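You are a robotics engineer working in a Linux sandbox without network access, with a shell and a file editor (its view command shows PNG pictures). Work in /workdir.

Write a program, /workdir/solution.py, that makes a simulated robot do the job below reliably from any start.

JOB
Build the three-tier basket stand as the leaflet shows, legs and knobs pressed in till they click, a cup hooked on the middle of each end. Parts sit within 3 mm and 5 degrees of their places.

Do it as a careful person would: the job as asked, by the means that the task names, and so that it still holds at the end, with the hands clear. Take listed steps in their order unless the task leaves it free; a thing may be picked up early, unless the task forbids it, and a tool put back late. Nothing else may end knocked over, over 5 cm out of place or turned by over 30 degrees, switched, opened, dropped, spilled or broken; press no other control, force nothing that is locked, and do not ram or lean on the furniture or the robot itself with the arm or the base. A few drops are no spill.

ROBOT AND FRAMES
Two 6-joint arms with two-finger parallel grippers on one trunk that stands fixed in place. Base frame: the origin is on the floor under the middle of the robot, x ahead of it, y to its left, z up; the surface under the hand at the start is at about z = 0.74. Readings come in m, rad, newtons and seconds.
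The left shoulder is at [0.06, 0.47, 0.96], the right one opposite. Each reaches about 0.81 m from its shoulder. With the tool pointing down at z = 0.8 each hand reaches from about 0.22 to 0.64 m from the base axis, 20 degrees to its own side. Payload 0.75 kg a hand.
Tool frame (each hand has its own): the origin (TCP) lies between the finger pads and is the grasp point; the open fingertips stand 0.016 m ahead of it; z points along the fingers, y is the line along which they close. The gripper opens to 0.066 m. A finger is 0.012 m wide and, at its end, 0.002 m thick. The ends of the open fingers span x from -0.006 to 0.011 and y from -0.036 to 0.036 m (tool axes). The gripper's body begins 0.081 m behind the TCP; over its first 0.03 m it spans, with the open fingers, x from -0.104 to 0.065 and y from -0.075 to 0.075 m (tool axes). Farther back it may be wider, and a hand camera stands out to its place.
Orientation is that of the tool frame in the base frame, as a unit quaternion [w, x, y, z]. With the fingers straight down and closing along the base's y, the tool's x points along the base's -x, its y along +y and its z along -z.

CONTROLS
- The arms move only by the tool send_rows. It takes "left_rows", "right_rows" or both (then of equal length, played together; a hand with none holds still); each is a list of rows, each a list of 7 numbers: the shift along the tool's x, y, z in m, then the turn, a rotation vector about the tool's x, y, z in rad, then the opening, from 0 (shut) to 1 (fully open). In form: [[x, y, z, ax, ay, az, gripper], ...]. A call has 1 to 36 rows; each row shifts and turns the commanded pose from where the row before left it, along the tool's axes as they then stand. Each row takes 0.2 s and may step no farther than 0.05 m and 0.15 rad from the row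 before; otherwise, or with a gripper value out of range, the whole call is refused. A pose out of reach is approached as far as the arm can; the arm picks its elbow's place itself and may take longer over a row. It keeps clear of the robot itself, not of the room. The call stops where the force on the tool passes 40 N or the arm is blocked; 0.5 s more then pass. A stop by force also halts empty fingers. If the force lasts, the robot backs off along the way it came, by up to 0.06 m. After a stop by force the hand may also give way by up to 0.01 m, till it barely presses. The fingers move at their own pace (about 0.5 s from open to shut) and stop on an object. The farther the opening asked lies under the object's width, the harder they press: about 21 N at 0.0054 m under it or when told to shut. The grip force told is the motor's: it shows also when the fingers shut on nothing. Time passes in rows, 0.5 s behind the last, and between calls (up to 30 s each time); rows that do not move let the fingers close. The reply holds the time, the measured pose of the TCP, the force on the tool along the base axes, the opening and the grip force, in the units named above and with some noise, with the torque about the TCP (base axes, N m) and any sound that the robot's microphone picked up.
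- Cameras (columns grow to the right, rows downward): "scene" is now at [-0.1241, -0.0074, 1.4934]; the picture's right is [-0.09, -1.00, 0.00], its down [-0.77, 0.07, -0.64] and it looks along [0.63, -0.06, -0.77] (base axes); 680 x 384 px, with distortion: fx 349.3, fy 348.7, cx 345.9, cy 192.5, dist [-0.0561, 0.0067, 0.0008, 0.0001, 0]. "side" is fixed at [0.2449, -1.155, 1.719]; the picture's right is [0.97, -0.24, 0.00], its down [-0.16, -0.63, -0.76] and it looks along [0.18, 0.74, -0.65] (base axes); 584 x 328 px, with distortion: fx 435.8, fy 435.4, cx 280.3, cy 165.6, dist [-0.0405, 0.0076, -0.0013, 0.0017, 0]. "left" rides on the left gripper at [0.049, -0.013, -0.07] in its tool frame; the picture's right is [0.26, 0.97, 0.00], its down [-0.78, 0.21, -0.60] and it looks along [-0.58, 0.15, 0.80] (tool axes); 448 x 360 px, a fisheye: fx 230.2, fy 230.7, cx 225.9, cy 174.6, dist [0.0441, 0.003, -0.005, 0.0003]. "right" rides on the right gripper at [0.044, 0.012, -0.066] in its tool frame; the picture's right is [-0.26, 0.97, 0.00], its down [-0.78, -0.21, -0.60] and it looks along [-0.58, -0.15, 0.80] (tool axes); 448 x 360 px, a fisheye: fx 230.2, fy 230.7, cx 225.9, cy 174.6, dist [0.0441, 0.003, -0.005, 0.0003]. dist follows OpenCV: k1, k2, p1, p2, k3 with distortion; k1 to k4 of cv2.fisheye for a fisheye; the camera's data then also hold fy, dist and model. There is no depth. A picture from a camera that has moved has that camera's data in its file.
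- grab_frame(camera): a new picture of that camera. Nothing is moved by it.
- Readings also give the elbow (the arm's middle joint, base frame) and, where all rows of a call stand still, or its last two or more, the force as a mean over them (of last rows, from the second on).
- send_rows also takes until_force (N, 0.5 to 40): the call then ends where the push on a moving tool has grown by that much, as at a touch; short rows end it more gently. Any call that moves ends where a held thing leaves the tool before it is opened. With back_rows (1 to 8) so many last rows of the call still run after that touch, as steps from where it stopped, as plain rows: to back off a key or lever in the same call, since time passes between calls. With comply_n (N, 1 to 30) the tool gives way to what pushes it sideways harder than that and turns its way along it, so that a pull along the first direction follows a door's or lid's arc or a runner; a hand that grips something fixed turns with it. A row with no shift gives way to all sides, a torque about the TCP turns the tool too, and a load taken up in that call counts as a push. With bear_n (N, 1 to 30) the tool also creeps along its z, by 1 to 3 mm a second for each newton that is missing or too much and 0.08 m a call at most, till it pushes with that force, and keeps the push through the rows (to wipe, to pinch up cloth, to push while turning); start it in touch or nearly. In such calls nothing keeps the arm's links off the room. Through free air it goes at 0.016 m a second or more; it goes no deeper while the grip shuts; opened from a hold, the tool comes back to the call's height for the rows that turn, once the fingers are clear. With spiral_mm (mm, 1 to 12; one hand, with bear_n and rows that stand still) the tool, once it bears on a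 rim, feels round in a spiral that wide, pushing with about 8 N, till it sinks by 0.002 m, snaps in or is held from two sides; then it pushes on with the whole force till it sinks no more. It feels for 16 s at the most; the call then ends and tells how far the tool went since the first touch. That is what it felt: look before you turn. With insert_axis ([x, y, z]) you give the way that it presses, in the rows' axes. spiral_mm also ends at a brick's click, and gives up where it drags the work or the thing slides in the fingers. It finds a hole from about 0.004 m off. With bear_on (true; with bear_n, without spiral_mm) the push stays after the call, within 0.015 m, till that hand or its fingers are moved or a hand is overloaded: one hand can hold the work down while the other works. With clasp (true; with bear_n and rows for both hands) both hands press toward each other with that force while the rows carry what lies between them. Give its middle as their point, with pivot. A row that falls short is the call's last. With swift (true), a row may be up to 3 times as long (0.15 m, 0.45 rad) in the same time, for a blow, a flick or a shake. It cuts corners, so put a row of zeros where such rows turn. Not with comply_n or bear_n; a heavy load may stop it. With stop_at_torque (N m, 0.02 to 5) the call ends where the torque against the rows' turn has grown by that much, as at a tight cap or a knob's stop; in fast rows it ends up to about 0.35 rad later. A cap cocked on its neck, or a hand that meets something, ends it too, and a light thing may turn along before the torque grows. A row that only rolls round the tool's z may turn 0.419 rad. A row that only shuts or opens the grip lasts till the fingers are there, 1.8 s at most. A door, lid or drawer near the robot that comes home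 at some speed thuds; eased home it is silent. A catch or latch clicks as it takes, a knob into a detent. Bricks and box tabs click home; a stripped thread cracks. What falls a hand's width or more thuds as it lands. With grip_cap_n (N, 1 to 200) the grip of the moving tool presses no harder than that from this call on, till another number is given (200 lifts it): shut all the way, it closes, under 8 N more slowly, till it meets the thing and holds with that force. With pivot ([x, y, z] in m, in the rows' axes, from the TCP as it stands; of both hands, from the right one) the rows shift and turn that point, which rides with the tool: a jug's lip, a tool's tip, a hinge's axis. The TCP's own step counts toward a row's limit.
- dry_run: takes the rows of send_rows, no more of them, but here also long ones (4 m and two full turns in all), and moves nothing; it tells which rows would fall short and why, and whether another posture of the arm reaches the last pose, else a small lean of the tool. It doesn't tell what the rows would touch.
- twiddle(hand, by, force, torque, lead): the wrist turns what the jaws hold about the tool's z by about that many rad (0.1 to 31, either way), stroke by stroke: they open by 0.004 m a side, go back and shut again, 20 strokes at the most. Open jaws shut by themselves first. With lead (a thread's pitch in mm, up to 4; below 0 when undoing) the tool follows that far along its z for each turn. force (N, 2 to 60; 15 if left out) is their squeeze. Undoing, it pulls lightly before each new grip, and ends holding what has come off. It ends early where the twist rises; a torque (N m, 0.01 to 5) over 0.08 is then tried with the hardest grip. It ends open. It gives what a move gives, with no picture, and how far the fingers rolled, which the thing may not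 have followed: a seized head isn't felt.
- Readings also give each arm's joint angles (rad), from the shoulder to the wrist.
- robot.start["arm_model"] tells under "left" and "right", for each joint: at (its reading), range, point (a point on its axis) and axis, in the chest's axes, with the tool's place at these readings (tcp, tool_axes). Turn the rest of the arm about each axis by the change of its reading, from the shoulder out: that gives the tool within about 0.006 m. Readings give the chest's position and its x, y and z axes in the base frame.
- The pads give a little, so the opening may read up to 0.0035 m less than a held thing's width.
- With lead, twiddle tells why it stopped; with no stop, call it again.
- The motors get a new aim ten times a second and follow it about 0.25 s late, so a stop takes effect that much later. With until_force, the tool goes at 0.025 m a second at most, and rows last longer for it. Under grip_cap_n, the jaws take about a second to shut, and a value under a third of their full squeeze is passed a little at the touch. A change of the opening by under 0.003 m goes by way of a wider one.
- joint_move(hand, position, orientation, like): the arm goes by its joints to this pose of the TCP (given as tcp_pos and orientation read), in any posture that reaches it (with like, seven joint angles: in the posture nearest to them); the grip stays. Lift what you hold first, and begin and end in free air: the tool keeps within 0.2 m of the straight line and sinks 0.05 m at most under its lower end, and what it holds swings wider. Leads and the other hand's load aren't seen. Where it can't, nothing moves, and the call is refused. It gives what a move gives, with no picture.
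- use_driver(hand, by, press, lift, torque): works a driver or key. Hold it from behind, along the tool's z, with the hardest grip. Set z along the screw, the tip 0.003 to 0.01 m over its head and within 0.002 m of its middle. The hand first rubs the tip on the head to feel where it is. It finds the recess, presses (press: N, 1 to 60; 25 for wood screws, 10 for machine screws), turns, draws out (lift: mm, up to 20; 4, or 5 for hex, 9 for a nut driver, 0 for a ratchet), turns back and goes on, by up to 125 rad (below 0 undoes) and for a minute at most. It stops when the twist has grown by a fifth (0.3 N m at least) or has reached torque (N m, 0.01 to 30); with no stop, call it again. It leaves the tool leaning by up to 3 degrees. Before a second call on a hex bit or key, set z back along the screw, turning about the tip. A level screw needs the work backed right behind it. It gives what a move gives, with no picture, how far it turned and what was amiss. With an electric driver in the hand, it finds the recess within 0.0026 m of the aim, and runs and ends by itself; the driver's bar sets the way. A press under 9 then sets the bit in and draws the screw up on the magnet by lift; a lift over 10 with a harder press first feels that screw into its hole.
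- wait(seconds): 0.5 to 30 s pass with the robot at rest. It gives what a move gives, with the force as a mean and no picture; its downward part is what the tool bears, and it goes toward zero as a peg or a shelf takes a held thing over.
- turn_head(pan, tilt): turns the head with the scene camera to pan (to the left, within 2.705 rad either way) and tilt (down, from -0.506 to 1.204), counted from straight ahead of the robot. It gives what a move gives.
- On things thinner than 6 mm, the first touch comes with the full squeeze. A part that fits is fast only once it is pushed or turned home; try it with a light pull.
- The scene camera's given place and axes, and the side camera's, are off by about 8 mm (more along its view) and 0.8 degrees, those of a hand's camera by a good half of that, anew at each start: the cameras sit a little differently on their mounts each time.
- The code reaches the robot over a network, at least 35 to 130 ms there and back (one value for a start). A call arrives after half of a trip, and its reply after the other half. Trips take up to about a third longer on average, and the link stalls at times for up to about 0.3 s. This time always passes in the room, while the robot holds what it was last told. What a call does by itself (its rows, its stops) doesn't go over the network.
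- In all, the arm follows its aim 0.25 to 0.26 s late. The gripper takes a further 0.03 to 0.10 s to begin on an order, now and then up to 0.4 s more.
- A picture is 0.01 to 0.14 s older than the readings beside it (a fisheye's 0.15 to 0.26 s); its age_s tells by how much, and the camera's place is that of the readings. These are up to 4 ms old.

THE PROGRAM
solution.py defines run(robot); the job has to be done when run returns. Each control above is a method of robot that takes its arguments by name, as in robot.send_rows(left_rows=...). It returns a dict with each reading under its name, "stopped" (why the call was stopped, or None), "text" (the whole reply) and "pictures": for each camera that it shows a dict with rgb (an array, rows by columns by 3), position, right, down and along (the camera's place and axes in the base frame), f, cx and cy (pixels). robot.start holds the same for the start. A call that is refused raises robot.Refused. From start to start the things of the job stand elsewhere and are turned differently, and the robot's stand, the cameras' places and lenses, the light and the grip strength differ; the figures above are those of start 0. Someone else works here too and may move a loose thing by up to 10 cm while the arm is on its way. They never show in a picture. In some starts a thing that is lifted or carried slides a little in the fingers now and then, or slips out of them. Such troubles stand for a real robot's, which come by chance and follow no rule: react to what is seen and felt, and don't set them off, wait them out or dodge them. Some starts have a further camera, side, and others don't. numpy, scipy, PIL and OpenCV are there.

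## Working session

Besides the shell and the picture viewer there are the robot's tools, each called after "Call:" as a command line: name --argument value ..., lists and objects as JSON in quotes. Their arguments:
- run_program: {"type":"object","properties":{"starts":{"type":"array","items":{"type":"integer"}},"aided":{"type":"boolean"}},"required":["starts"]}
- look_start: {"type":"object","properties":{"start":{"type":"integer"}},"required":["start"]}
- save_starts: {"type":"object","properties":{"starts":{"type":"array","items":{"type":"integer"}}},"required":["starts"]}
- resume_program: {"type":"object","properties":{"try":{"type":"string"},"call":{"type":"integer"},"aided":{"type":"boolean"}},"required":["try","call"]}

Start 0 reads:
t: 0.0
left_tcp_pos: [0.3653, 0.2041, 1.0439]
left_orientation: [-0.007, 0.001, 1.0, 0.007]
left_force: [0.1, -0.1, -0.3]
left_torque: [-0.02, 0.02, 0.0]
left_opening: 0.066
left_grip_force: 0.0
left_joint angles: [0.717, 0.169, 0.0, 1.41, 0.0, 1.583, 0.714]
left_elbow: [0.1421, 0.3981, 1.246]
right_tcp_pos: [0.3288, -0.1269, 1.0293]
right_orientation: [-0.007, -0.003, 1.0, -0.008]
right_force: [0.1, 0.3, -0.2]
right_torque: [-0.02, -0.01, 0.06]
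right_opening: 0.066
right_grip_force: 0.0
right_joint angles: [0.906, 0.279, 0.0, 1.302, 0.002, 1.581, 0.899]
right_elbow: [0.147, -0.36, 1.232]
chest position: [0.0001, 0.0001, 0.9601]
chest axes: [[1.0, 0.0, 0.0], [0.0, 1.0, 0.0], [0.0, 0.0, 1.0]]
head pan, tilt: [-0.089, 0.88]
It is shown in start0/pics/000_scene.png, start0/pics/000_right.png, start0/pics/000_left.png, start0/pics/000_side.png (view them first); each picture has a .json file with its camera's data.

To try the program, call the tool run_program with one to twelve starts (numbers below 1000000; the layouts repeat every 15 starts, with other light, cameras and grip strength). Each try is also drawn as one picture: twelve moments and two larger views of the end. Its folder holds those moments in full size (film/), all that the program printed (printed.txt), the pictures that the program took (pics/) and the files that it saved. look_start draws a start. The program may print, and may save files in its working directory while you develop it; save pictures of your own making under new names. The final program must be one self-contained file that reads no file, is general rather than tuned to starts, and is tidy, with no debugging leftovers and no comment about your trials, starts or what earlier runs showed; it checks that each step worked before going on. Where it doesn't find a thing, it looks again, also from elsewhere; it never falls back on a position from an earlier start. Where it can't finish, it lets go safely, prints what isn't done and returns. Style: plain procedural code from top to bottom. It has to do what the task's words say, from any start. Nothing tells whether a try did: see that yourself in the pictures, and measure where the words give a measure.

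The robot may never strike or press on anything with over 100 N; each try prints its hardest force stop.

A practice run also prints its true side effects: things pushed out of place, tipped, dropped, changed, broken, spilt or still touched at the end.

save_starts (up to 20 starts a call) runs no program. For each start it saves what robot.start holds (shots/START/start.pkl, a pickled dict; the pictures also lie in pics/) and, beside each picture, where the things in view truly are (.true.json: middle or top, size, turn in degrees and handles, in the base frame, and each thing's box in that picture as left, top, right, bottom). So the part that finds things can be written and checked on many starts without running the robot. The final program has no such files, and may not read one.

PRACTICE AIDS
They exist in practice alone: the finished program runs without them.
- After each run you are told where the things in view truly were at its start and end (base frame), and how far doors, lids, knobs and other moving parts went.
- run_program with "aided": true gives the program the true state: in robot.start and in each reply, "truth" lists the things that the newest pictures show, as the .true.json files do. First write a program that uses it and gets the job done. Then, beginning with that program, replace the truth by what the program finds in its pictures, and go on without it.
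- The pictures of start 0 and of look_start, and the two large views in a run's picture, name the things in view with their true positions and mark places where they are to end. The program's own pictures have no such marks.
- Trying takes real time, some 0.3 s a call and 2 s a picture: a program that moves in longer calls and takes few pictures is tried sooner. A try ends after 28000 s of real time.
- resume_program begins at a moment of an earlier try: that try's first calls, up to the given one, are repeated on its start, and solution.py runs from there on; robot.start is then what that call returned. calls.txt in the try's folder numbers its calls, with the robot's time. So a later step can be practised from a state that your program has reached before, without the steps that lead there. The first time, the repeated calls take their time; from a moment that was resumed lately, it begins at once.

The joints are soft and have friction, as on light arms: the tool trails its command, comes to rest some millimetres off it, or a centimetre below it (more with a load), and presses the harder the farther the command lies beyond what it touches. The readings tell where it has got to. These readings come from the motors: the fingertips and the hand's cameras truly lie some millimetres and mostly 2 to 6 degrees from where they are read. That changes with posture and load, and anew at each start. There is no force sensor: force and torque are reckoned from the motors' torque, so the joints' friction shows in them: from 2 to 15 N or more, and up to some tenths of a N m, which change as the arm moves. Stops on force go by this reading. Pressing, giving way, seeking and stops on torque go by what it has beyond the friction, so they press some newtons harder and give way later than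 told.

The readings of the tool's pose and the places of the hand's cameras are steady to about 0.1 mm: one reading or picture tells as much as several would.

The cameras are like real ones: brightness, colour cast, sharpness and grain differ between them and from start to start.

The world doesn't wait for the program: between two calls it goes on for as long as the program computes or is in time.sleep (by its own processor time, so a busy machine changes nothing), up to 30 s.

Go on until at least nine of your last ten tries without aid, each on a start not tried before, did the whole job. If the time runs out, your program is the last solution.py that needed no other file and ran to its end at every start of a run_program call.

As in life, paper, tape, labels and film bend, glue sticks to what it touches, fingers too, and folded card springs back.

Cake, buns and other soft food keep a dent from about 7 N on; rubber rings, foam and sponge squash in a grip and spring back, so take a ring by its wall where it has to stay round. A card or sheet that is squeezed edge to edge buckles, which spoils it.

```bash
cd /workdir; ls -laR . | head -60; nproc; free -g; python3 -c "import sys, numpy, scipy, cv2, PIL; print(sys.version, numpy.__version__, scipy.__version__, cv2.__version__, PIL.__version__)"
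```

```text
.:
total 16
drwxr-xr-x  4 agent agent 4096 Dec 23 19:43 .
drwxr-xr-x 22 root  root  4096 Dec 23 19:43 ..
drwxr-xr-x  2 agent agent 4096 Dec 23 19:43 pics
drwxr-xr-x  3 agent agent 4096 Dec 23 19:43 start0

./pics:
total 8
drwxr-xr-x 2 agent agent 4096 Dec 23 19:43 .
drwxr-xr-x 4 agent agent 4096 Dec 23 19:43 ..

./start0:
total 12
drwxr-xr-x 3 agent agent 4096 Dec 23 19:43 .
drwxr-xr-x 4 agent agent 4096 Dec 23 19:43 ..
drwxr-xr-x 2 agent agent 4096 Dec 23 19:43 pics

./start0/pics:
total 1140
drwxr-xr-x 2 agent agent   4096 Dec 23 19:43 .
drwxr-xr-x 3 agent agent   4096 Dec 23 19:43 ..
-rw-r--r-- 1 agent agent    271 Jan  1  1970 000_left.json
-rw-r--r-- 1 agent agent 252201 Jan  1  1970 000_left.png
-rw-r--r-- 1 agent agent    272 Jan  1  1970 000_right.json
-rw-r--r-- 1 agent agent 236970 Jan  1  1970 000_right.png
-rw-r--r-- 1 agent agent    278 Jan  1  1970 000_scene.json
-rw-r--r-- 1 agent agent 373721 Jan  1  1970 000_scene.png
-rw-r--r-- 1 agent agent    276 Jan  1  1970 000_side.json
-rw-r--r-- 1 agent agent 272889 Jan  1  1970 000_side.png
2
               total        used        free      shared  buff/cache   available
Mem:               3           0           3           0           0           3
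Swap:              0           0           0
3.13.15 (main, Aug  5 2026, 12:25:43) [GCC 15.3.0] 2.3.5 1.16.1 4.12.0 12.3.0
```

View /workdir/start0/pics/000_scene.png

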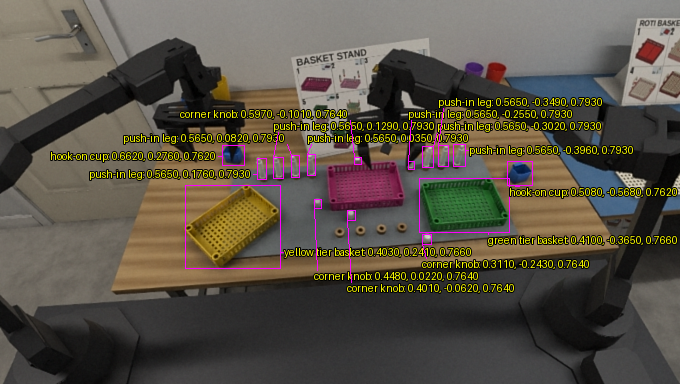

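View /workdir/start0/pics/000_side.png

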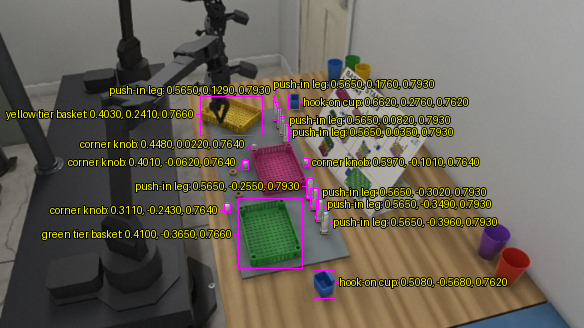

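View /workdir/start0/pics/000_left.png

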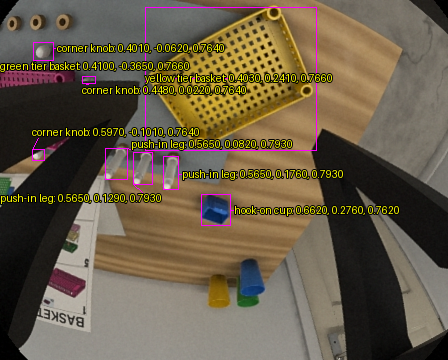

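View /workdir/start0/pics/000_right.png

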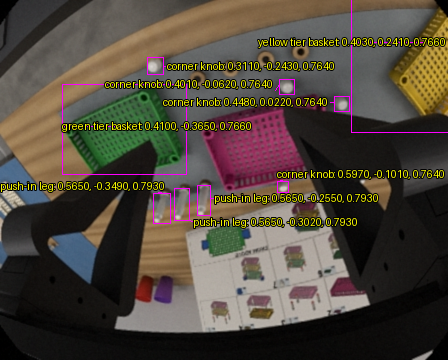

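Call:
save_starts --starts '[0,1,2,3,4,5,6,7,8,9,10,11,12,13,14]'

```text
shots/0: start.pkl, pics/000_scene.true.json, pics/000_right.true.json, pics/000_left.true.json, pics/000_side.true.json
shots/1: start.pkl, pics/000_scene.true.json, pics/000_right.true.json, pics/000_left.true.json, pics/000_side.true.json
shots/2: start.pkl, pics/000_scene.true.json, pics/000_right.true.json, pics/000_left.true.json, pics/000_side.true.json
shots/3: start.pkl, pics/000_scene.true.json, pics/000_right.true.json, pics/000_left.true.json, pics/000_side.true.json
shots/4: start.pkl, pics/000_scene.true.json, pics/000_right.true.json, pics/000_left.true.json, pics/000_side.true.json
shots/5: start.pkl, pics/000_scene.true.json, pics/000_right.true.json, pics/000_left.true.json, pics/000_side.true.json
shots/6: start.pkl, pics/000_scene.true.json, pics/000_right.true.json, pics/000_left.true.json, pics/000_side.true.json
shots/7: start.pkl, pics/000_scene.true.json, pics/000_right.true.json, pics/000_left.true.json, pics/000_side.true.json
shots/8: start.pkl, pics/000_scene.true.json, pics/000_right.true.json, pics/000_left.true.json, pics/000_side.true.json
shots/9: start.pkl, pics/000_scene.true.json, pics/000_right.true.json, pics/000_left.true.json, pics/000_side.true.json
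shots/10: start.pkl, pics/000_scene.true.json, pics/000_right.true.json, pics/000_left.true.json, pics/000_side.true.json
shots/11: start.pkl, pics/000_scene.true.json, pics/000_right.true.json, pics/000_left.true.json, pics/000_side.true.json
shots/12: start.pkl, pics/000_scene.true.json, pics/000_right.true.json, pics/000_left.true.json, pics/000_side.true.json
shots/13: start.pkl, pics/000_scene.true.json, pics/000_right.true.json, pics/000_left.true.json, pics/000_side.true.json
shots/14: start.pkl, pics/000_scene.true.json, pics/000_right.true.json, pics/000_left.true.json, pics/000_side.true.json
```

```bash
cd /workdir; cat start0/pics/*.json; echo; ls -R shots | head -40; pip list 2>/dev/null
```

```text
{"position": [0.3171, 0.1899, 1.1147], "right": [-0.2536, 0.9671, 0.0166], "down": [0.7848, 0.1957, 0.5879], "along": [0.5653, 0.1621, -0.8087], "f": 230.2, "cx": 225.9, "cy": 174.6, "fy": 230.7, "dist": [0.0441, 0.003, -0.005, 0.0003], "model": "fisheye", "age_s": 0.24}{"position": [0.2855, -0.1149, 1.096], "right": [0.2498, 0.9681, -0.0189], "down": [0.7852, -0.1911, 0.589], "along": [0.5666, -0.1619, -0.808], "f": 230.2, "cx": 225.9, "cy": 174.6, "fy": 230.7, "dist": [0.0441, 0.003, -0.005, 0.0003], "model": "fisheye", "age_s": 0.207}{"position": [-0.1241, -0.0074, 1.4934], "right": [-0.0886, -0.9961, 0.0], "down": [-0.7679, 0.0683, -0.637], "along": [0.6345, -0.0564, -0.7709], "f": 349.3, "cx": 345.9, "cy": 192.5, "fy": 348.7, "dist": [-0.0561, 0.0067, 0.0008, 0.0001, 0], "model": "radial", "age_s": 0.026}{"position": [0.2449, -1.155, 1.719], "right": [0.9702, -0.2422, 0.0], "down": [-0.1578, -0.6319, -0.7588], "along": [0.1838, 0.7362, -0.6513], "f": 435.8, "cx": 280.3, "cy": 165.6, "fy": 435.4, "dist": [-0.0405, 0.0076, -0.0013, 0.0017, 0], "model": "radial",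 "age_s": 0.015}
shots:
0
1
10
11
12
13
14
2
3
4
5
6
7
8
9

shots/0:
pics
start.pkl

shots/0/pics:
000_left.json
000_left.png
000_left.true.json
000_right.json
000_right.png
000_right.true.json
000_scene.json
000_scene.png
000_scene.true.json
000_side.json
000_side.png
000_side.true.json

shots/1:
pics
start.pkl

shots/1/pics:
```

```bash
cd /workdir; cat shots/0/pics/000_scene.true.json | python3 -m json.tool --compact | sed 's/},{"name/}\n{"name/g' ; python3 -c "
import pickle
s=pickle.load(open('shots/0/start.pkl','rb'))
for k,v in s.items():
    if k=='pictures':
        for c,p in v.items(): print(c,{a:(b if a!='rgb' else b.shape) for a,b in p.items()})
    else: print(k,':',v)
"
```

```text
{"time_s":0.0,"things":[{"name":"yellow tier basket","centre":[0.403,0.241,0.766],"size":[0.201,0.141,0.035],"yaw":-47.0,"tilt":0,"foot_top_z":[0.749,0.784],"box":[185,185,280,268]}
{"name":"green tier basket","centre":[0.41,-0.365,0.766],"size":[0.201,0.141,0.035],"yaw":-90.0,"tilt":0,"foot_top_z":[0.749,0.784],"box":[419,178,509,232]}
{"name":"hook-on cup","centre":[0.508,-0.568,0.762],"size":[0.043,0.05,0.045],"yaw":-168.0,"tilt":0,"foot_top_z":[0.74,0.785],"box":[507,161,532,185]}
{"name":"hook-on cup","centre":[0.662,0.276,0.762],"size":[0.043,0.05,0.045],"yaw":-15.0,"tilt":0,"foot_top_z":[0.74,0.785],"box":[222,145,244,165]}
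{"name":"push-in leg","centre":[0.565,0.035,0.793],"size":[0.02,0.02,0.086],"yaw":-90.0,"tilt":0,"foot_top_z":[0.75,0.836],"box":[307,154,315,175]}
{"name":"push-in leg","centre":[0.565,0.082,0.793],"size":[0.02,0.02,0.086],"yaw":-90.0,"tilt":0,"foot_top_z":[0.75,0.836],"box":[291,155,299,177]}
{"name":"push-in leg","centre":[0.565,0.129,0.793],"size":[0.02,0.02,0.086],"yaw":-90.0,"tilt":0,"foot_top_z":[0.75,0.836],"box":[273,157,283,178]}
{"name":"push-in leg","centre":[0.565,0.176,0.793],"size":[0.02,0.02,0.086],"yaw":-90.0,"tilt":0,"foot_top_z":[0.75,0.836],"box":[257,158,266,179]}
{"name":"push-in leg","centre":[0.565,-0.255,0.793],"size":[0.02,0.02,0.086],"yaw":-90.0,"tilt":0,"foot_top_z":[0.75,0.836],"box":[408,161,414,169]}
{"name":"push-in leg","centre":[0.565,-0.302,0.793],"size":[0.02,0.02,0.086],"yaw":-90.0,"tilt":0,"foot_top_z":[0.75,0.836],"box":[422,146,433,167]}
{"name":"push-in leg","centre":[0.565,-0.349,0.793],"size":[0.02,0.02,0.086],"yaw":-90.0,"tilt":0,"foot_top_z":[0.75,0.836],"box":[438,145,448,166]}
{"name":"push-in leg","centre":[0.565,-0.396,0.793],"size":[0.02,0.02,0.086],"yaw":-90.0,"tilt":0,"foot_top_z":[0.75,0.836],"box":[453,144,465,166]}
{"name":"corner knob","centre":[0.597,-0.101,0.764],"size":[0.02,0.02,0.03],"yaw":-159.0,"tilt":0,"foot_top_z":[0.749,0.779],"box":[354,157,361,164]}
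{"name":"corner knob","centre":[0.311,-0.243,0.764],"size":[0.02,0.02,0.03],"yaw":-24.0,"tilt":0,"foot_top_z":[0.749,0.779],"box":[422,234,431,244]}
{"name":"corner knob","centre":[0.448,0.022,0.764],"size":[0.02,0.02,0.03],"yaw":-152.0,"tilt":0,"foot_top_z":[0.749,0.779],"box":[314,199,321,208]}
{"name":"corner knob","centre":[0.401,-0.062,0.764],"size":[0.02,0.02,0.03],"yaw":9.0,"tilt":0,"foot_top_z":[0.749,0.779],"box":[347,210,355,220]}]}
stopped : None
text : t: 0.0
left_tcp_pos: [0.3653, 0.2041, 1.0439]
left_orientation: [-0.007, 0.001, 1.0, 0.007]
left_force: [0.1, -0.1, -0.3]
left_torque: [-0.02, 0.02, 0.0]
left_opening: 0.066
left_grip_force: 0.0
left_joint angles: [0.717, 0.169, 0.0, 1.41, 0.0, 1.583, 0.714]
left_elbow: [0.1421, 0.3981, 1.246]
right_tcp_pos: [0.3288, -0.1269, 1.0293]
right_orientation: [-0.007, -0.003, 1.0, -0.008]
right_force: [0.1, 0.3, -0.2]
right_torque: [-0.02, -0.01, 0.06]
right_opening: 0.066
right_grip_force: 0.0
right_joint angles: [0.906, 0.279, 0.0, 1.302, 0.002, 1.581, 0.899]
right_elbow: [0.147, -0.36, 1.232]
chest position: [0.0001, 0.0001, 0.9601]
chest axes: [[1.0, 0.0, 0.0], [0.0, 1.0, 0.0], [0.0, 0.0, 1.0]]
head pan, tilt: [-0.089, 0.88]
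t : 0.0
left_tcp_pos : [0.3653, 0.2041, 1.0439]
left_orientation : [-0.007, 0.001, 1.0, 0.007]
left_force : [0.1, -0.1, -0.3]
left_torque : [-0.02, 0.02, 0.0]
left_opening : 0.066
left_grip_force : 0.0
left_joint angles : [0.717, 0.169, 0.0, 1.41, 0.0, 1.583, 0.714]
left_elbow : [0.1421, 0.3981, 1.246]
right_tcp_pos : [0.3288, -0.1269, 1.0293]
right_orientation : [-0.007, -0.003, 1.0, -0.008]
right_force : [0.1, 0.3, -0.2]
right_torque : [-0.02, -0.01, 0.06]
right_opening : 0.066
right_grip_force : 0.0
right_joint angles : [0.906, 0.279, 0.0, 1.302, 0.002, 1.581, 0.899]
right_elbow : [0.147, -0.36, 1.232]
chest position : [0.0001, 0.0001, 0.9601]
chest axes : [[1.0, 0.0, 0.0], [0.0, 1.0, 0.0], [0.0, 0.0, 1.0]]
head pan, tilt : [-0.089, 0.88]
scene {'position': array([-0.1241, -0.0074,  1.4934]), 'right': array([-0.0886, -0.9961,  0.    ]), 'down': array([-0.7679,  0.0683, -0.637 ]), 'along': array([ 0.6345, -0.0564, -0.7709]), 'f': 349.3, 'cx': 345.9, 'cy': 192.5, 'fy': 348.7, 'dist': array([-0.0561,  0.0067,  0.0008,  0.0001,  0.    ]), 'model': 'radial', 'age_s': 0.026, 'rgb': (384, 680, 3)}
right {'position': array([ 0.2855, -0.1149,  1.096 ]), 'right': array([ 0.2498,  0.9681, -0.0189]), 'down': array([ 0.7852, -0.1911,  0.589 ]), 'along': array([ 0.5666, -0.1619, -0.808 ]), 'f': 230.2, 'cx': 225.9, 'cy': 174.6, 'fy': 230.7, 'dist': array([ 0.0441,  0.003 , -0.005 ,  0.0003]), 'model': 'fisheye', 'age_s': 0.207, 'rgb': (360, 448, 3)}
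left {'position': array([0.3171, 0.1899, 1.1147]), 'right': array([-0.2536,  0.9671,  0.0166]), 'down': array([0.7848, 0.1957, 0.5879]), 'along': array([ 0.5653,  0.1621, -0.8087]), 'f': 230.2, 'cx': 225.9, 'cy': 174.6, 'fy': 230.7, 'dist': array([ 0.0441,  0.003 , -0.005 ,  0.0003]), 'model': 'fisheye', 'age_s': 0.24, 'rgb': (360, 448, 3)}
side {'position': array([ 0.2449, -1.155 ,  1.719 ]), 'right': array([ 0.9702, -0.2422,  0.    ]), 'down': array([-0.1578, -0.6319, -0.7588]), 'along': array([ 0.1838,  0.7362, -0.6513]), 'f': 435.8, 'cx': 280.3, 'cy': 165.6, 'fy': 435.4, 'dist': array([-0.0405,  0.0076, -0.0013,  0.0017,  0.    ]), 'model': 'radial', 'age_s': 0.015, 'rgb': (328, 584, 3)}
arm_model : {'left': {'at': [0.71698, 0.1686, 0.0, 1.4097, -0.00035, 1.58389, 0.71367], 'range': [[-3.05433, 3.05433], [-1.81514, 1.22173], [0.0, 0.0], [0.03491, 3.10669], [-3.05433, 3.05433], [-1.8326, 2.19911], [-3.05433, 3.05433]], 'point': [[0.06, 0.47, -0.048], [0.06, 0.47, 0.0], [0.06, 0.47, 0.0], [0.1422, 0.3983, 0.2858], [0.2929, 0.2669, 0.2843], [0.3683, 0.2012, 0.2835], [0.3667, 0.2027, 0.1788]], 'axis': [[0.0, 0.0, -1.0], [0.6571, 0.7538, 0.0], [0.0, 0.0, 0.0], [0.6571, 0.7538, 0.0], [-0.7538, 0.6571, 0.0075], [0.6571, 0.7538, 0.0003], [0.0153, -0.0137, 0.9998]], 'slides': [False, False, False, False, False, False, False], 'tcp': [0.3654, 0.204, 0.0838], 'tool_axes': [[-0.9999, 0.0024, 0.0145], [0.0026, 0.9999, 0.0137], [-0.0145, 0.0137, -0.9998]]}, 'right': {'at': [0.90495, 0.2796, 0.0, 1.30114, 0.00209, 1.58179, 0.89832], 'range': [[-3.05433, 3.05433], [-1.81514, 1.22173], [0.0, 0.0], [0.03491, 3.10669], [-3.05433, 3.05433], [-1.8326, 2.19911], [-3.05433, 3.05433]], 'point': [[0.06, -0.47, -0.0481], [0.06, -0.47, 0.0], [0.06, -0.47, 0.0], [0.1465, -0.3599, 0.2719], [0.27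, -0.2026, 0.2699], [0.3318, -0.1239, 0.2689], [0.3303, -0.1256, 0.1642]], 'axis': [[0.0, 0.0, 1.0], [-0.7864, 0.6177, 0.0], [0.0, 0.0, 0.0], [-0.7864, 0.6177, 0.0], [0.6177, 0.7864, -0.0101], [-0.7864, 0.6177, 0.0022], [-0.0148, -0.0153, -0.9998]], 'slides': [False, False, False, False, False, False, False], 'tcp': [0.3289, -0.127, 0.0692], 'tool_axes': [[-0.9999, -0.0059, 0.0141], [-0.0061, 0.9999, -0.0152], [-0.014, -0.0153, -0.9998]]}}
```

```bash
cd /workdir; mkdir -p tmp; python3 -c "
import cv2, numpy as np
im=cv2.imread('shots/0/pics/000_scene.png')
cv2.imwrite('tmp/a.png',cv2.resize(im[20:290,160:560],None,fx=4,fy=4,interpolation=cv2.INTER_CUBIC))
"
```

```text
(no output)
```

View /workdir/tmp/a.png

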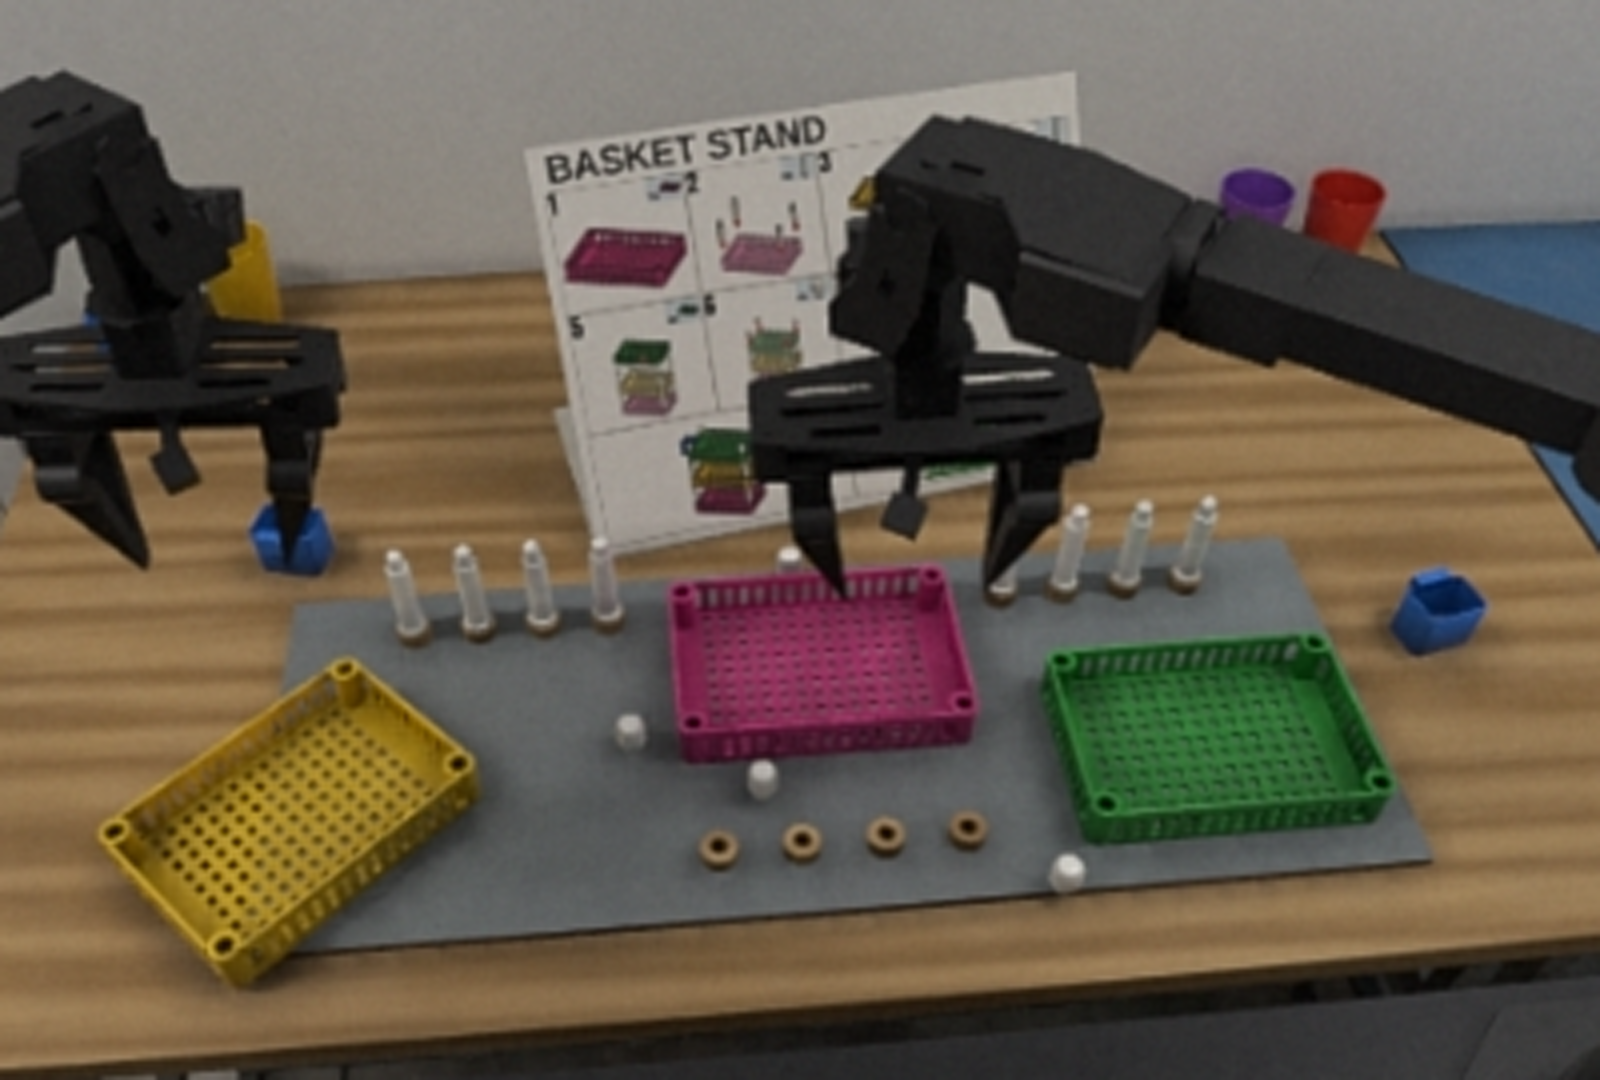

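```bash
cd /workdir; python3 -c "
import cv2, numpy as np
ims=[]
for s in range(15):
    im=cv2.imread(f'shots/{s}/pics/000_scene.png')
    im=cv2.resize(im,(680,384))
    cv2.putText(im,str(s),(10,30),0,1,(0,255,255),2)
    ims.append(im)
ims.append(ims[0]*0)
cv2.imwrite('tmp/a.png',np.vstack([np.hstack(ims[i:i+2]) for i in range(0,8,2)]))
cv2.imwrite('tmp/b.png',np.vstack([np.hstack(ims[i:i+2]) for i in range(8,16,2)]))
"
python3 - <<'E'
import json,glob,pickle
for s in range(15):
    th={}
    for f in glob.glob(f'/workdir/shots/{s}/pics/*.true.json'):
        for t in json.load(open(f))['things']:
            th[(t['name'],tuple(t['centre']))]=t
    st=pickle.load(open(f'/workdir/shots/{s}/start.pkl','rb'))
    print('start',s,list(st['pictures']),[p['rgb'].shape for p in st['pictures'].values()], st['pictures']['scene']['position'], st['head pan, tilt'], st['chest position'], st['arm_model']['left']['point'][1])
    for n in sorted(set(k[0] for k in th)):
        print('   ',n,[(*t['centre'],t['yaw']) if 'leg' not in n and 'knob' not in n else tuple(t['centre']) for k,t in sorted(th.items()) if k[0]==n], set(tuple(t['size']) for k,t in th.items() if k[0]==n), set(t['tilt'] for k,t in th.items() if k[0]==n))
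E
```

```text
start 0 ['scene', 'right', 'left', 'side'] [(384, 680, 3), (360, 448, 3), (360, 448, 3), (328, 584, 3)] [-0.1241 -0.0074  1.4934] [-0.089, 0.88] [0.0001, 0.0001, 0.9601] [0.06, 0.47, 0.0]
    corner knob [(0.311, -0.243, 0.764), (0.401, -0.062, 0.764), (0.448, 0.022, 0.764), (0.597, -0.101, 0.764)] {(0.02, 0.02, 0.03)} {0}
    green tier basket [(0.41, -0.365, 0.766, -90.0)] {(0.201, 0.141, 0.035)} {0}
    hook-on cup [(0.508, -0.568, 0.762, -168.0), (0.662, 0.276, 0.762, -15.0)] {(0.043, 0.05, 0.045)} {0}
    push-in leg [(0.565, -0.396, 0.793), (0.565, -0.349, 0.793), (0.565, -0.302, 0.793), (0.565, -0.255, 0.793), (0.565, 0.035, 0.793), (0.565, 0.082, 0.793), (0.565, 0.129, 0.793), (0.565, 0.176, 0.793)] {(0.02, 0.02, 0.086)} {0}
    yellow tier basket [(0.403, 0.241, 0.766, -47.0)] {(0.201, 0.141, 0.035)} {0}
start 1 ['scene', 'right', 'left', 'side'] [(384, 680, 3), (360, 448, 3), (360, 448, 3), (328, 584, 3)] [-0.118   0.0019  1.5021] [0.021, 0.78] [0.0, 0.0001, 0.96] [0.06, 0.47, 0.0]
    corner knob [(0.294, -0.065, 0.755), (0.303, 0.129, 0.755), (0.35, -0.105, 0.764), (0.378, -0.142, 0.764)] {(0.02, 0.02, 0.03)} {0}
    green tier basket [(0.392, -0.332, 0.766, 12.0)] {(0.201, 0.141, 0.035)} {0}
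    hook-on cup [(0.548, 0.298, 0.767, -43.0), (0.557, -0.58, 0.762, -173.0)] {(0.043, 0.05, 0.045)} {0, 10}
    push-in leg [(0.565, -0.396, 0.793), (0.565, -0.349, 0.793), (0.565, -0.302, 0.793), (0.565, -0.255, 0.793), (0.565, 0.035, 0.793), (0.565, 0.082, 0.793), (0.565, 0.129, 0.793), (0.565, 0.176, 0.793)] {(0.02, 0.02, 0.086)} {0}
    yellow tier basket [(0.41, 0.145, 0.766, -90.0)] {(0.201, 0.141, 0.035)} {0}
start 2 ['scene', 'right', 'left', 'side'] [(384, 680, 3), (360, 448, 3), (360, 448, 3), (328, 584, 3)] [-0.1375 -0.0193  1.4807] [-0.271, 1.044] [-0.0001, 0.0001, 0.9599] [0.06, 0.47, 0.0]
    corner knob [(0.304, -0.229, 0.755), (0.389, -0.163, 0.764), (0.481, 0.044, 0.764), (0.604, -0.243, 0.764)] {(0.02, 0.02, 0.03)} {0}
    green tier basket [(0.391, -0.454, 0.766, -175.0)] {(0.201, 0.141, 0.035)} {0}
    hook-on cup [(0.366, -0.257, 0.771, -36.0), (0.522, 0.359, 0.762, 54.0)] {(0.043, 0.05, 0.045)} {0}
    push-in leg [(0.565, -0.396, 0.793), (0.565, -0.349, 0.793), (0.565, -0.302, 0.793), (0.565, -0.255, 0.793), (0.565, 0.035, 0.793), (0.565, 0.082, 0.793), (0.565, 0.129, 0.793), (0.565, 0.176, 0.793)] {(0.02, 0.02, 0.086)} {0}
    yellow tier basket [(0.373, 0.116, 0.766, 88.0)] {(0.201, 0.141, 0.035)} {0}
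start 3 ['scene', 'right', 'left', 'side'] [(384, 680, 3), (360, 448, 3), (360, 448, 3), (328, 584, 3)] [-0.1175  0.0029  1.503 ] [0.031, 0.77] [0.0, -0.0, 0.9599] [0.06, 0.47, 0.0]
    corner knob [(0.299, 0.166, 0.755), (0.3, 0.117, 0.755), (0.331, 0.066, 0.764), (0.608, -0.057, 0.764)] {(0.02, 0.02, 0.03)} {0}
    green tier basket [(0.41, -0.353, 0.766, 139.0)] {(0.201, 0.141, 0.035)} {0}
    hook-on cup [(0.615, -0.459, 0.762, -48.0), (0.675, 0.354, 0.762, -82.0)] {(0.043, 0.05, 0.045)} {0}
    push-in leg [(0.565, -0.346, 0.793), (0.565, -0.299, 0.793), (0.565, -0.252, 0.793), (0.565, -0.205, 0.793), (0.565, 0.085, 0.793), (0.565, 0.132, 0.793), (0.565, 0.179, 0.793), (0.565, 0.226, 0.793)] {(0.02, 0.02, 0.086)} {0}
    yellow tier basket [(0.418, 0.218, 0.766, 81.0)] {(0.201, 0.141, 0.035)} {0}
start 4 ['scene', 'right', 'left', 'side'] [(384, 680, 3), (360, 448, 3), (360, 448, 3), (328, 584, 3)] [-0.131  -0.0397  1.4969] [-0.482, 0.84] [-0.0, -0.0001, 0.96] [0.06, 0.47, 0.0]
    corner knob [(0.263, -0.114, 0.764), (0.336, -0.125, 0.764), (0.46, 0.067, 0.764), (0.467, -0.384, 0.764)] {(0.02, 0.02, 0.03)} {0}
    green tier basket [(0.308, -0.488, 0.766, -90.0)] {(0.201, 0.141, 0.035)} {0}
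    hook-on cup [(0.517, 0.209, 0.771, -67.0), (0.542, -0.593, 0.762, 23.0)] {(0.043, 0.05, 0.045)} {0}
    push-in leg [(0.515, -0.446, 0.793), (0.515, -0.399, 0.793), (0.515, -0.352, 0.793), (0.515, -0.305, 0.793), (0.515, -0.015, 0.793), (0.515, 0.032, 0.793), (0.515, 0.079, 0.793), (0.515, 0.126, 0.793)] {(0.02, 0.02, 0.086)} {0}
    yellow tier basket [(0.36, 0.095, 0.766, -90.0)] {(0.201, 0.141, 0.035)} {0}
start 5 ['scene', 'right', 'left', 'side'] [(384, 680, 3), (360, 448, 3), (360, 448, 3), (328, 584, 3)] [-0.1315 -0.0087  1.4847] [-0.115, 0.99] [-0.0001, -0.0, 0.96] [0.06, 0.47, 0.0]
    corner knob [(0.29, 0.13, 0.755), (0.298, -0.229, 0.755), (0.51, -0.142, 0.764), (0.522, 0.131, 0.764)] {(0.02, 0.02, 0.03)} {0}
    green tier basket [(0.41, -0.265, 0.766, -90.0)] {(0.201, 0.141, 0.035)} {0}
    hook-on cup [(0.52, -0.4, 0.77, -167.0), (0.638, 0.364, 0.767, -77.0)] {(0.043, 0.05, 0.045)} {16, 11}
    push-in leg [(0.565, -0.296, 0.793), (0.565, -0.249, 0.793), (0.565, -0.202, 0.793), (0.565, -0.155, 0.793), (0.565, 0.135, 0.793), (0.565, 0.182, 0.793), (0.565, 0.229, 0.793), (0.565, 0.276, 0.793)] {(0.02, 0.02, 0.086)} {0}
    yellow tier basket [(0.396, 0.298, 0.766, 118.0)] {(0.201, 0.141, 0.035)} {0}
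start 6 ['scene', 'right', 'left', 'side'] [(384, 680, 3), (360, 448, 3), (360, 448, 3), (328, 584, 3)] [-0.1282 -0.0063  1.4881] [-0.079, 0.946] [-0.0, 0.0001, 0.96] [0.06, 0.47, 0.0]
    corner knob [(0.399, 0.068, 0.764), (0.401, -0.375, 0.764), (0.467, -0.276, 0.764), (0.559, 0.119, 0.764)] {(0.02, 0.02, 0.03)} {0}
    green tier basket [(0.297, -0.367, 0.766, 90.0)] {(0.201, 0.141, 0.035)} {0}
    hook-on cup [(0.5, -0.429, 0.771, -22.0), (0.643, 0.283, 0.762, 125.0)] {(0.043, 0.05, 0.045)} {0}
    push-in leg [(0.515, -0.346, 0.793), (0.515, -0.299, 0.793), (0.515, -0.252, 0.793), (0.515, -0.205, 0.793), (0.515, 0.085, 0.793), (0.515, 0.132, 0.793), (0.515, 0.179, 0.793), (0.515, 0.226, 0.793)] {(0.02, 0.02, 0.086)} {0}
    yellow tier basket [(0.346, 0.241, 0.766, -168.0)] {(0.201, 0.141, 0.035)} {0}
start 7 ['scene', 'right', 'left', 'side'] [(384, 680, 3), (360, 448, 3), (360, 448, 3), (328, 584, 3)] [-0.1365 -0.0174  1.4811] [-0.241, 1.038] [0.0001, -0.0, 0.96] [0.06, 0.47, 0.0]
    corner knob [(0.315, 0.072, 0.764), (0.365, 0.194, 0.764), (0.397, 0.105, 0.764), (0.399, 0.063, 0.764)] {(0.02, 0.02, 0.03)} {0}
    green tier basket [(0.41, -0.265, 0.766, -90.0)] {(0.201, 0.141, 0.035)} {0}
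    hook-on cup [(0.476, -0.464, 0.762, -29.0), (0.545, 0.353, 0.771, -71.0)] {(0.043, 0.05, 0.045)} {0}
    push-in leg [(0.565, -0.296, 0.793), (0.565, -0.249, 0.793), (0.565, -0.202, 0.793), (0.565, -0.155, 0.793), (0.565, 0.135, 0.793), (0.565, 0.182, 0.793), (0.565, 0.229, 0.793), (0.565, 0.276, 0.793)] {(0.02, 0.02, 0.086)} {0}
    yellow tier basket [(0.403, 0.351, 0.766, -103.0)] {(0.201, 0.141, 0.035)} {0}
start 8 ['scene', 'right', 'left', 'side'] [(384, 680, 3), (360, 448, 3), (360, 448, 3), (328, 584, 3)] [-0.1319 -0.0145  1.4853] [-0.19, 0.983] [0.0, 0.0001, 0.9598] [0.06, 0.47, 0.0]
    corner knob [(0.278, -0.162, 0.764), (0.33, -0.254, 0.764), (0.353, -0.11, 0.764), (0.472, 0.005, 0.764)] {(0.02, 0.02, 0.03)} {0}
    green tier basket [(0.332, -0.436, 0.766, 95.0)] {(0.201, 0.141, 0.035)} {0}
    hook-on cup [(0.376, 0.295, 0.762, 26.0), (0.543, -0.534, 0.771, -113.0)] {(0.043, 0.05, 0.045)} {0}
    push-in leg [(0.515, -0.446, 0.793), (0.515, -0.399, 0.793), (0.515, -0.352, 0.793), (0.515, -0.305, 0.793), (0.515, -0.015, 0.793), (0.515, 0.032, 0.793), (0.515, 0.079, 0.793), (0.515, 0.126, 0.793)] {(0.02, 0.02, 0.086)} {0}
    yellow tier basket [(0.366, 0.145, 0.766, -172.0)] {(0.201, 0.141, 0.035)} {0}
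start 9 ['scene', 'right', 'left', 'side'] [(384, 680, 3), (360, 448, 3), (360, 448, 3), (328, 584, 3)] [-0.1155 -0.0141  1.5087] [-0.152, 0.707] [-0.0001, 0.0001, 0.9601] [0.06, 0.47, 0.0]
    corner knob [(0.35, 0.056, 0.755), (0.369, -0.01, 0.764), (0.448, -0.156, 0.764), (0.454, -0.064, 0.764)] {(0.02, 0.02, 0.03)} {0}
    green tier basket [(0.449, -0.404, 0.766, -124.0)] {(0.201, 0.141, 0.035)} {0}
    hook-on cup [(0.483, 0.038, 0.771, 110.0), (0.639, -0.572, 0.765, 105.0)] {(0.043, 0.05, 0.045)} {0, 15}
    push-in leg [(0.615, -0.446, 0.793), (0.615, -0.399, 0.793), (0.615, -0.352, 0.793), (0.615, -0.305, 0.793), (0.615, -0.015, 0.793), (0.615, 0.032, 0.793), (0.615, 0.079, 0.793), (0.615, 0.126, 0.793)] {(0.02, 0.02, 0.086)} {0}
    yellow tier basket [(0.469, 0.213, 0.766, 104.0)] {(0.201, 0.141, 0.035)} {0}
start 10 ['scene', 'right', 'left', 'side'] [(384, 680, 3), (360, 448, 3), (360, 448, 3), (328, 584, 3)] [-0.1267 -0.0172  1.492 ] [-0.209, 0.899] [-0.0, 0.0001, 0.96] [0.06, 0.47, 0.0]
    corner knob [(0.304, -0.036, 0.755), (0.375, 0.068, 0.764), (0.443, 0.081, 0.764), (0.464, -0.25, 0.764)] {(0.02, 0.02, 0.03)} {0}
    green tier basket [(0.401, -0.415, 0.766, 8.0)] {(0.201, 0.141, 0.035)} {0}
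    hook-on cup [(0.524, 0.237, 0.771, -65.0), (0.709, -0.417, 0.762, 124.0)] {(0.043, 0.05, 0.045)} {0}
    push-in leg [(0.565, -0.396, 0.793), (0.565, -0.349, 0.793), (0.565, -0.302, 0.793), (0.565, -0.255, 0.793), (0.565, 0.035, 0.793), (0.565, 0.082, 0.793), (0.565, 0.129, 0.793), (0.565, 0.176, 0.793)] {(0.02, 0.02, 0.086)} {0}
    yellow tier basket [(0.356, 0.213, 0.766, -97.0)] {(0.201, 0.141, 0.035)} {0}
start 11 ['scene', 'right', 'left', 'side'] [(384, 680, 3), (360, 448, 3), (360, 448, 3), (328, 584, 3)] [-0.1198  0.0038  1.4992] [0.044, 0.813] [-0.0, -0.0, 0.96] [0.06, 0.47, 0.0]
    corner knob [(0.287, 0.069, 0.755), (0.301, 0.102, 0.755), (0.317, -0.156, 0.764), (0.526, -0.326, 0.764)] {(0.02, 0.02, 0.03)} {0}
    green tier basket [(0.403, -0.34, 0.766, 97.0)] {(0.201, 0.141, 0.035)} {0}
    hook-on cup [(0.524, 0.29, 0.768, -17.0), (0.541, -0.474, 0.771, 38.0)] {(0.043, 0.05, 0.045)} {0, 12}
    push-in leg [(0.565, -0.396, 0.793), (0.565, -0.349, 0.793), (0.565, -0.302, 0.793), (0.565, -0.255, 0.793), (0.565, 0.035, 0.793), (0.565, 0.082, 0.793), (0.565, 0.129, 0.793), (0.565, 0.176, 0.793)] {(0.02, 0.02, 0.086)} {0}
    yellow tier basket [(0.41, 0.145, 0.766, -90.0)] {(0.201, 0.141, 0.035)} {0}
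start 12 ['scene', 'right', 'left', 'side'] [(384, 680, 3), (360, 448, 3), (360, 448, 3), (328, 584, 3)] [-0.121  -0.0064  1.4977] [-0.073, 0.831] [0.0, -0.0002, 0.9601] [0.06, 0.47, 0.0]
    corner knob [(0.39, -0.266, 0.764), (0.392, -0.099, 0.764), (0.397, -0.185, 0.764), (0.444, -0.246, 0.764)] {(0.02, 0.02, 0.03)} {0}
    green tier basket [(0.434, -0.406, 0.766, 82.0)] {(0.201, 0.141, 0.035)} {0}
    hook-on cup [(0.583, -0.502, 0.769, -85.0), (0.594, 0.251, 0.771, -140.0)] {(0.043, 0.05, 0.045)} {0, 18}
    push-in leg [(0.565, -0.396, 0.793), (0.565, -0.349, 0.793), (0.565, -0.302, 0.793), (0.565, -0.255, 0.793), (0.565, 0.035, 0.793), (0.565, 0.082, 0.793), (0.565, 0.129, 0.793), (0.565, 0.176, 0.793)] {(0.02, 0.02, 0.086)} {0}
    yellow tier basket [(0.408, 0.111, 0.766, -170.0)] {(0.201, 0.141, 0.035)} {0}
start 13 ['scene', 'right', 'left', 'side'] [(384, 680, 3), (360, 448, 3), (360, 448, 3), (328, 584, 3)] [-0.1369 -0.0246  1.4829] [-0.339, 1.014] [-0.0001, -0.0, 0.96] [0.06, 0.47, 0.0]
    corner knob [(0.246, -0.226, 0.755), (0.25, -0.267, 0.755), (0.27, -0.182, 0.764), (0.351, -0.04, 0.764)] {(0.02, 0.02, 0.03)} {0}
    green tier basket [(0.367, -0.376, 0.766, 88.0)] {(0.201, 0.141, 0.035)} {0}
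    hook-on cup [(0.334, 0.051, 0.771, 79.0), (0.58, -0.388, 0.768, 71.0)] {(0.043, 0.05, 0.045)} {0, 11}
    push-in leg [(0.515, -0.346, 0.793), (0.515, -0.299, 0.793), (0.515, -0.252, 0.793), (0.515, -0.205, 0.793), (0.515, 0.085, 0.793), (0.515, 0.132, 0.793), (0.515, 0.179, 0.793), (0.515, 0.226, 0.793)] {(0.02, 0.02, 0.086)} {0}
    yellow tier basket [(0.35, 0.224, 0.766, 77.0)] {(0.201, 0.141, 0.035)} {0}
start 14 ['scene', 'right', 'left', 'side'] [(384, 680, 3), (360, 448, 3), (360, 448, 3), (328, 584, 3)] [-0.1287 -0.0257  1.4923] [-0.318, 0.894] [0.0002, -0.0, 0.96] [0.06, 0.47, 0.0]
    corner knob [(0.293, -0.337, 0.755), (0.312, -0.233, 0.764), (0.358, 0.023, 0.764), (0.599, -0.129, 0.764)] {(0.02, 0.02, 0.03)} {0}
    green tier basket [(0.429, -0.396, 0.766, 105.0)] {(0.201, 0.141, 0.035)} {0}
    hook-on cup [(0.596, 0.289, 0.768, 150.0), (0.66, -0.56, 0.762, 134.0)] {(0.043, 0.05, 0.045)} {0, 11}
    push-in leg [(0.565, -0.396, 0.793), (0.565, -0.349, 0.793), (0.565, -0.302, 0.793), (0.565, -0.255, 0.793), (0.565, 0.035, 0.793), (0.565, 0.082, 0.793), (0.565, 0.129, 0.793), (0.565, 0.176, 0.793)] {(0.02, 0.02, 0.086)} {0}
    yellow tier basket [(0.423, 0.171, 0.766, -104.0)] {(0.201, 0.141, 0.035)} {0}
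```

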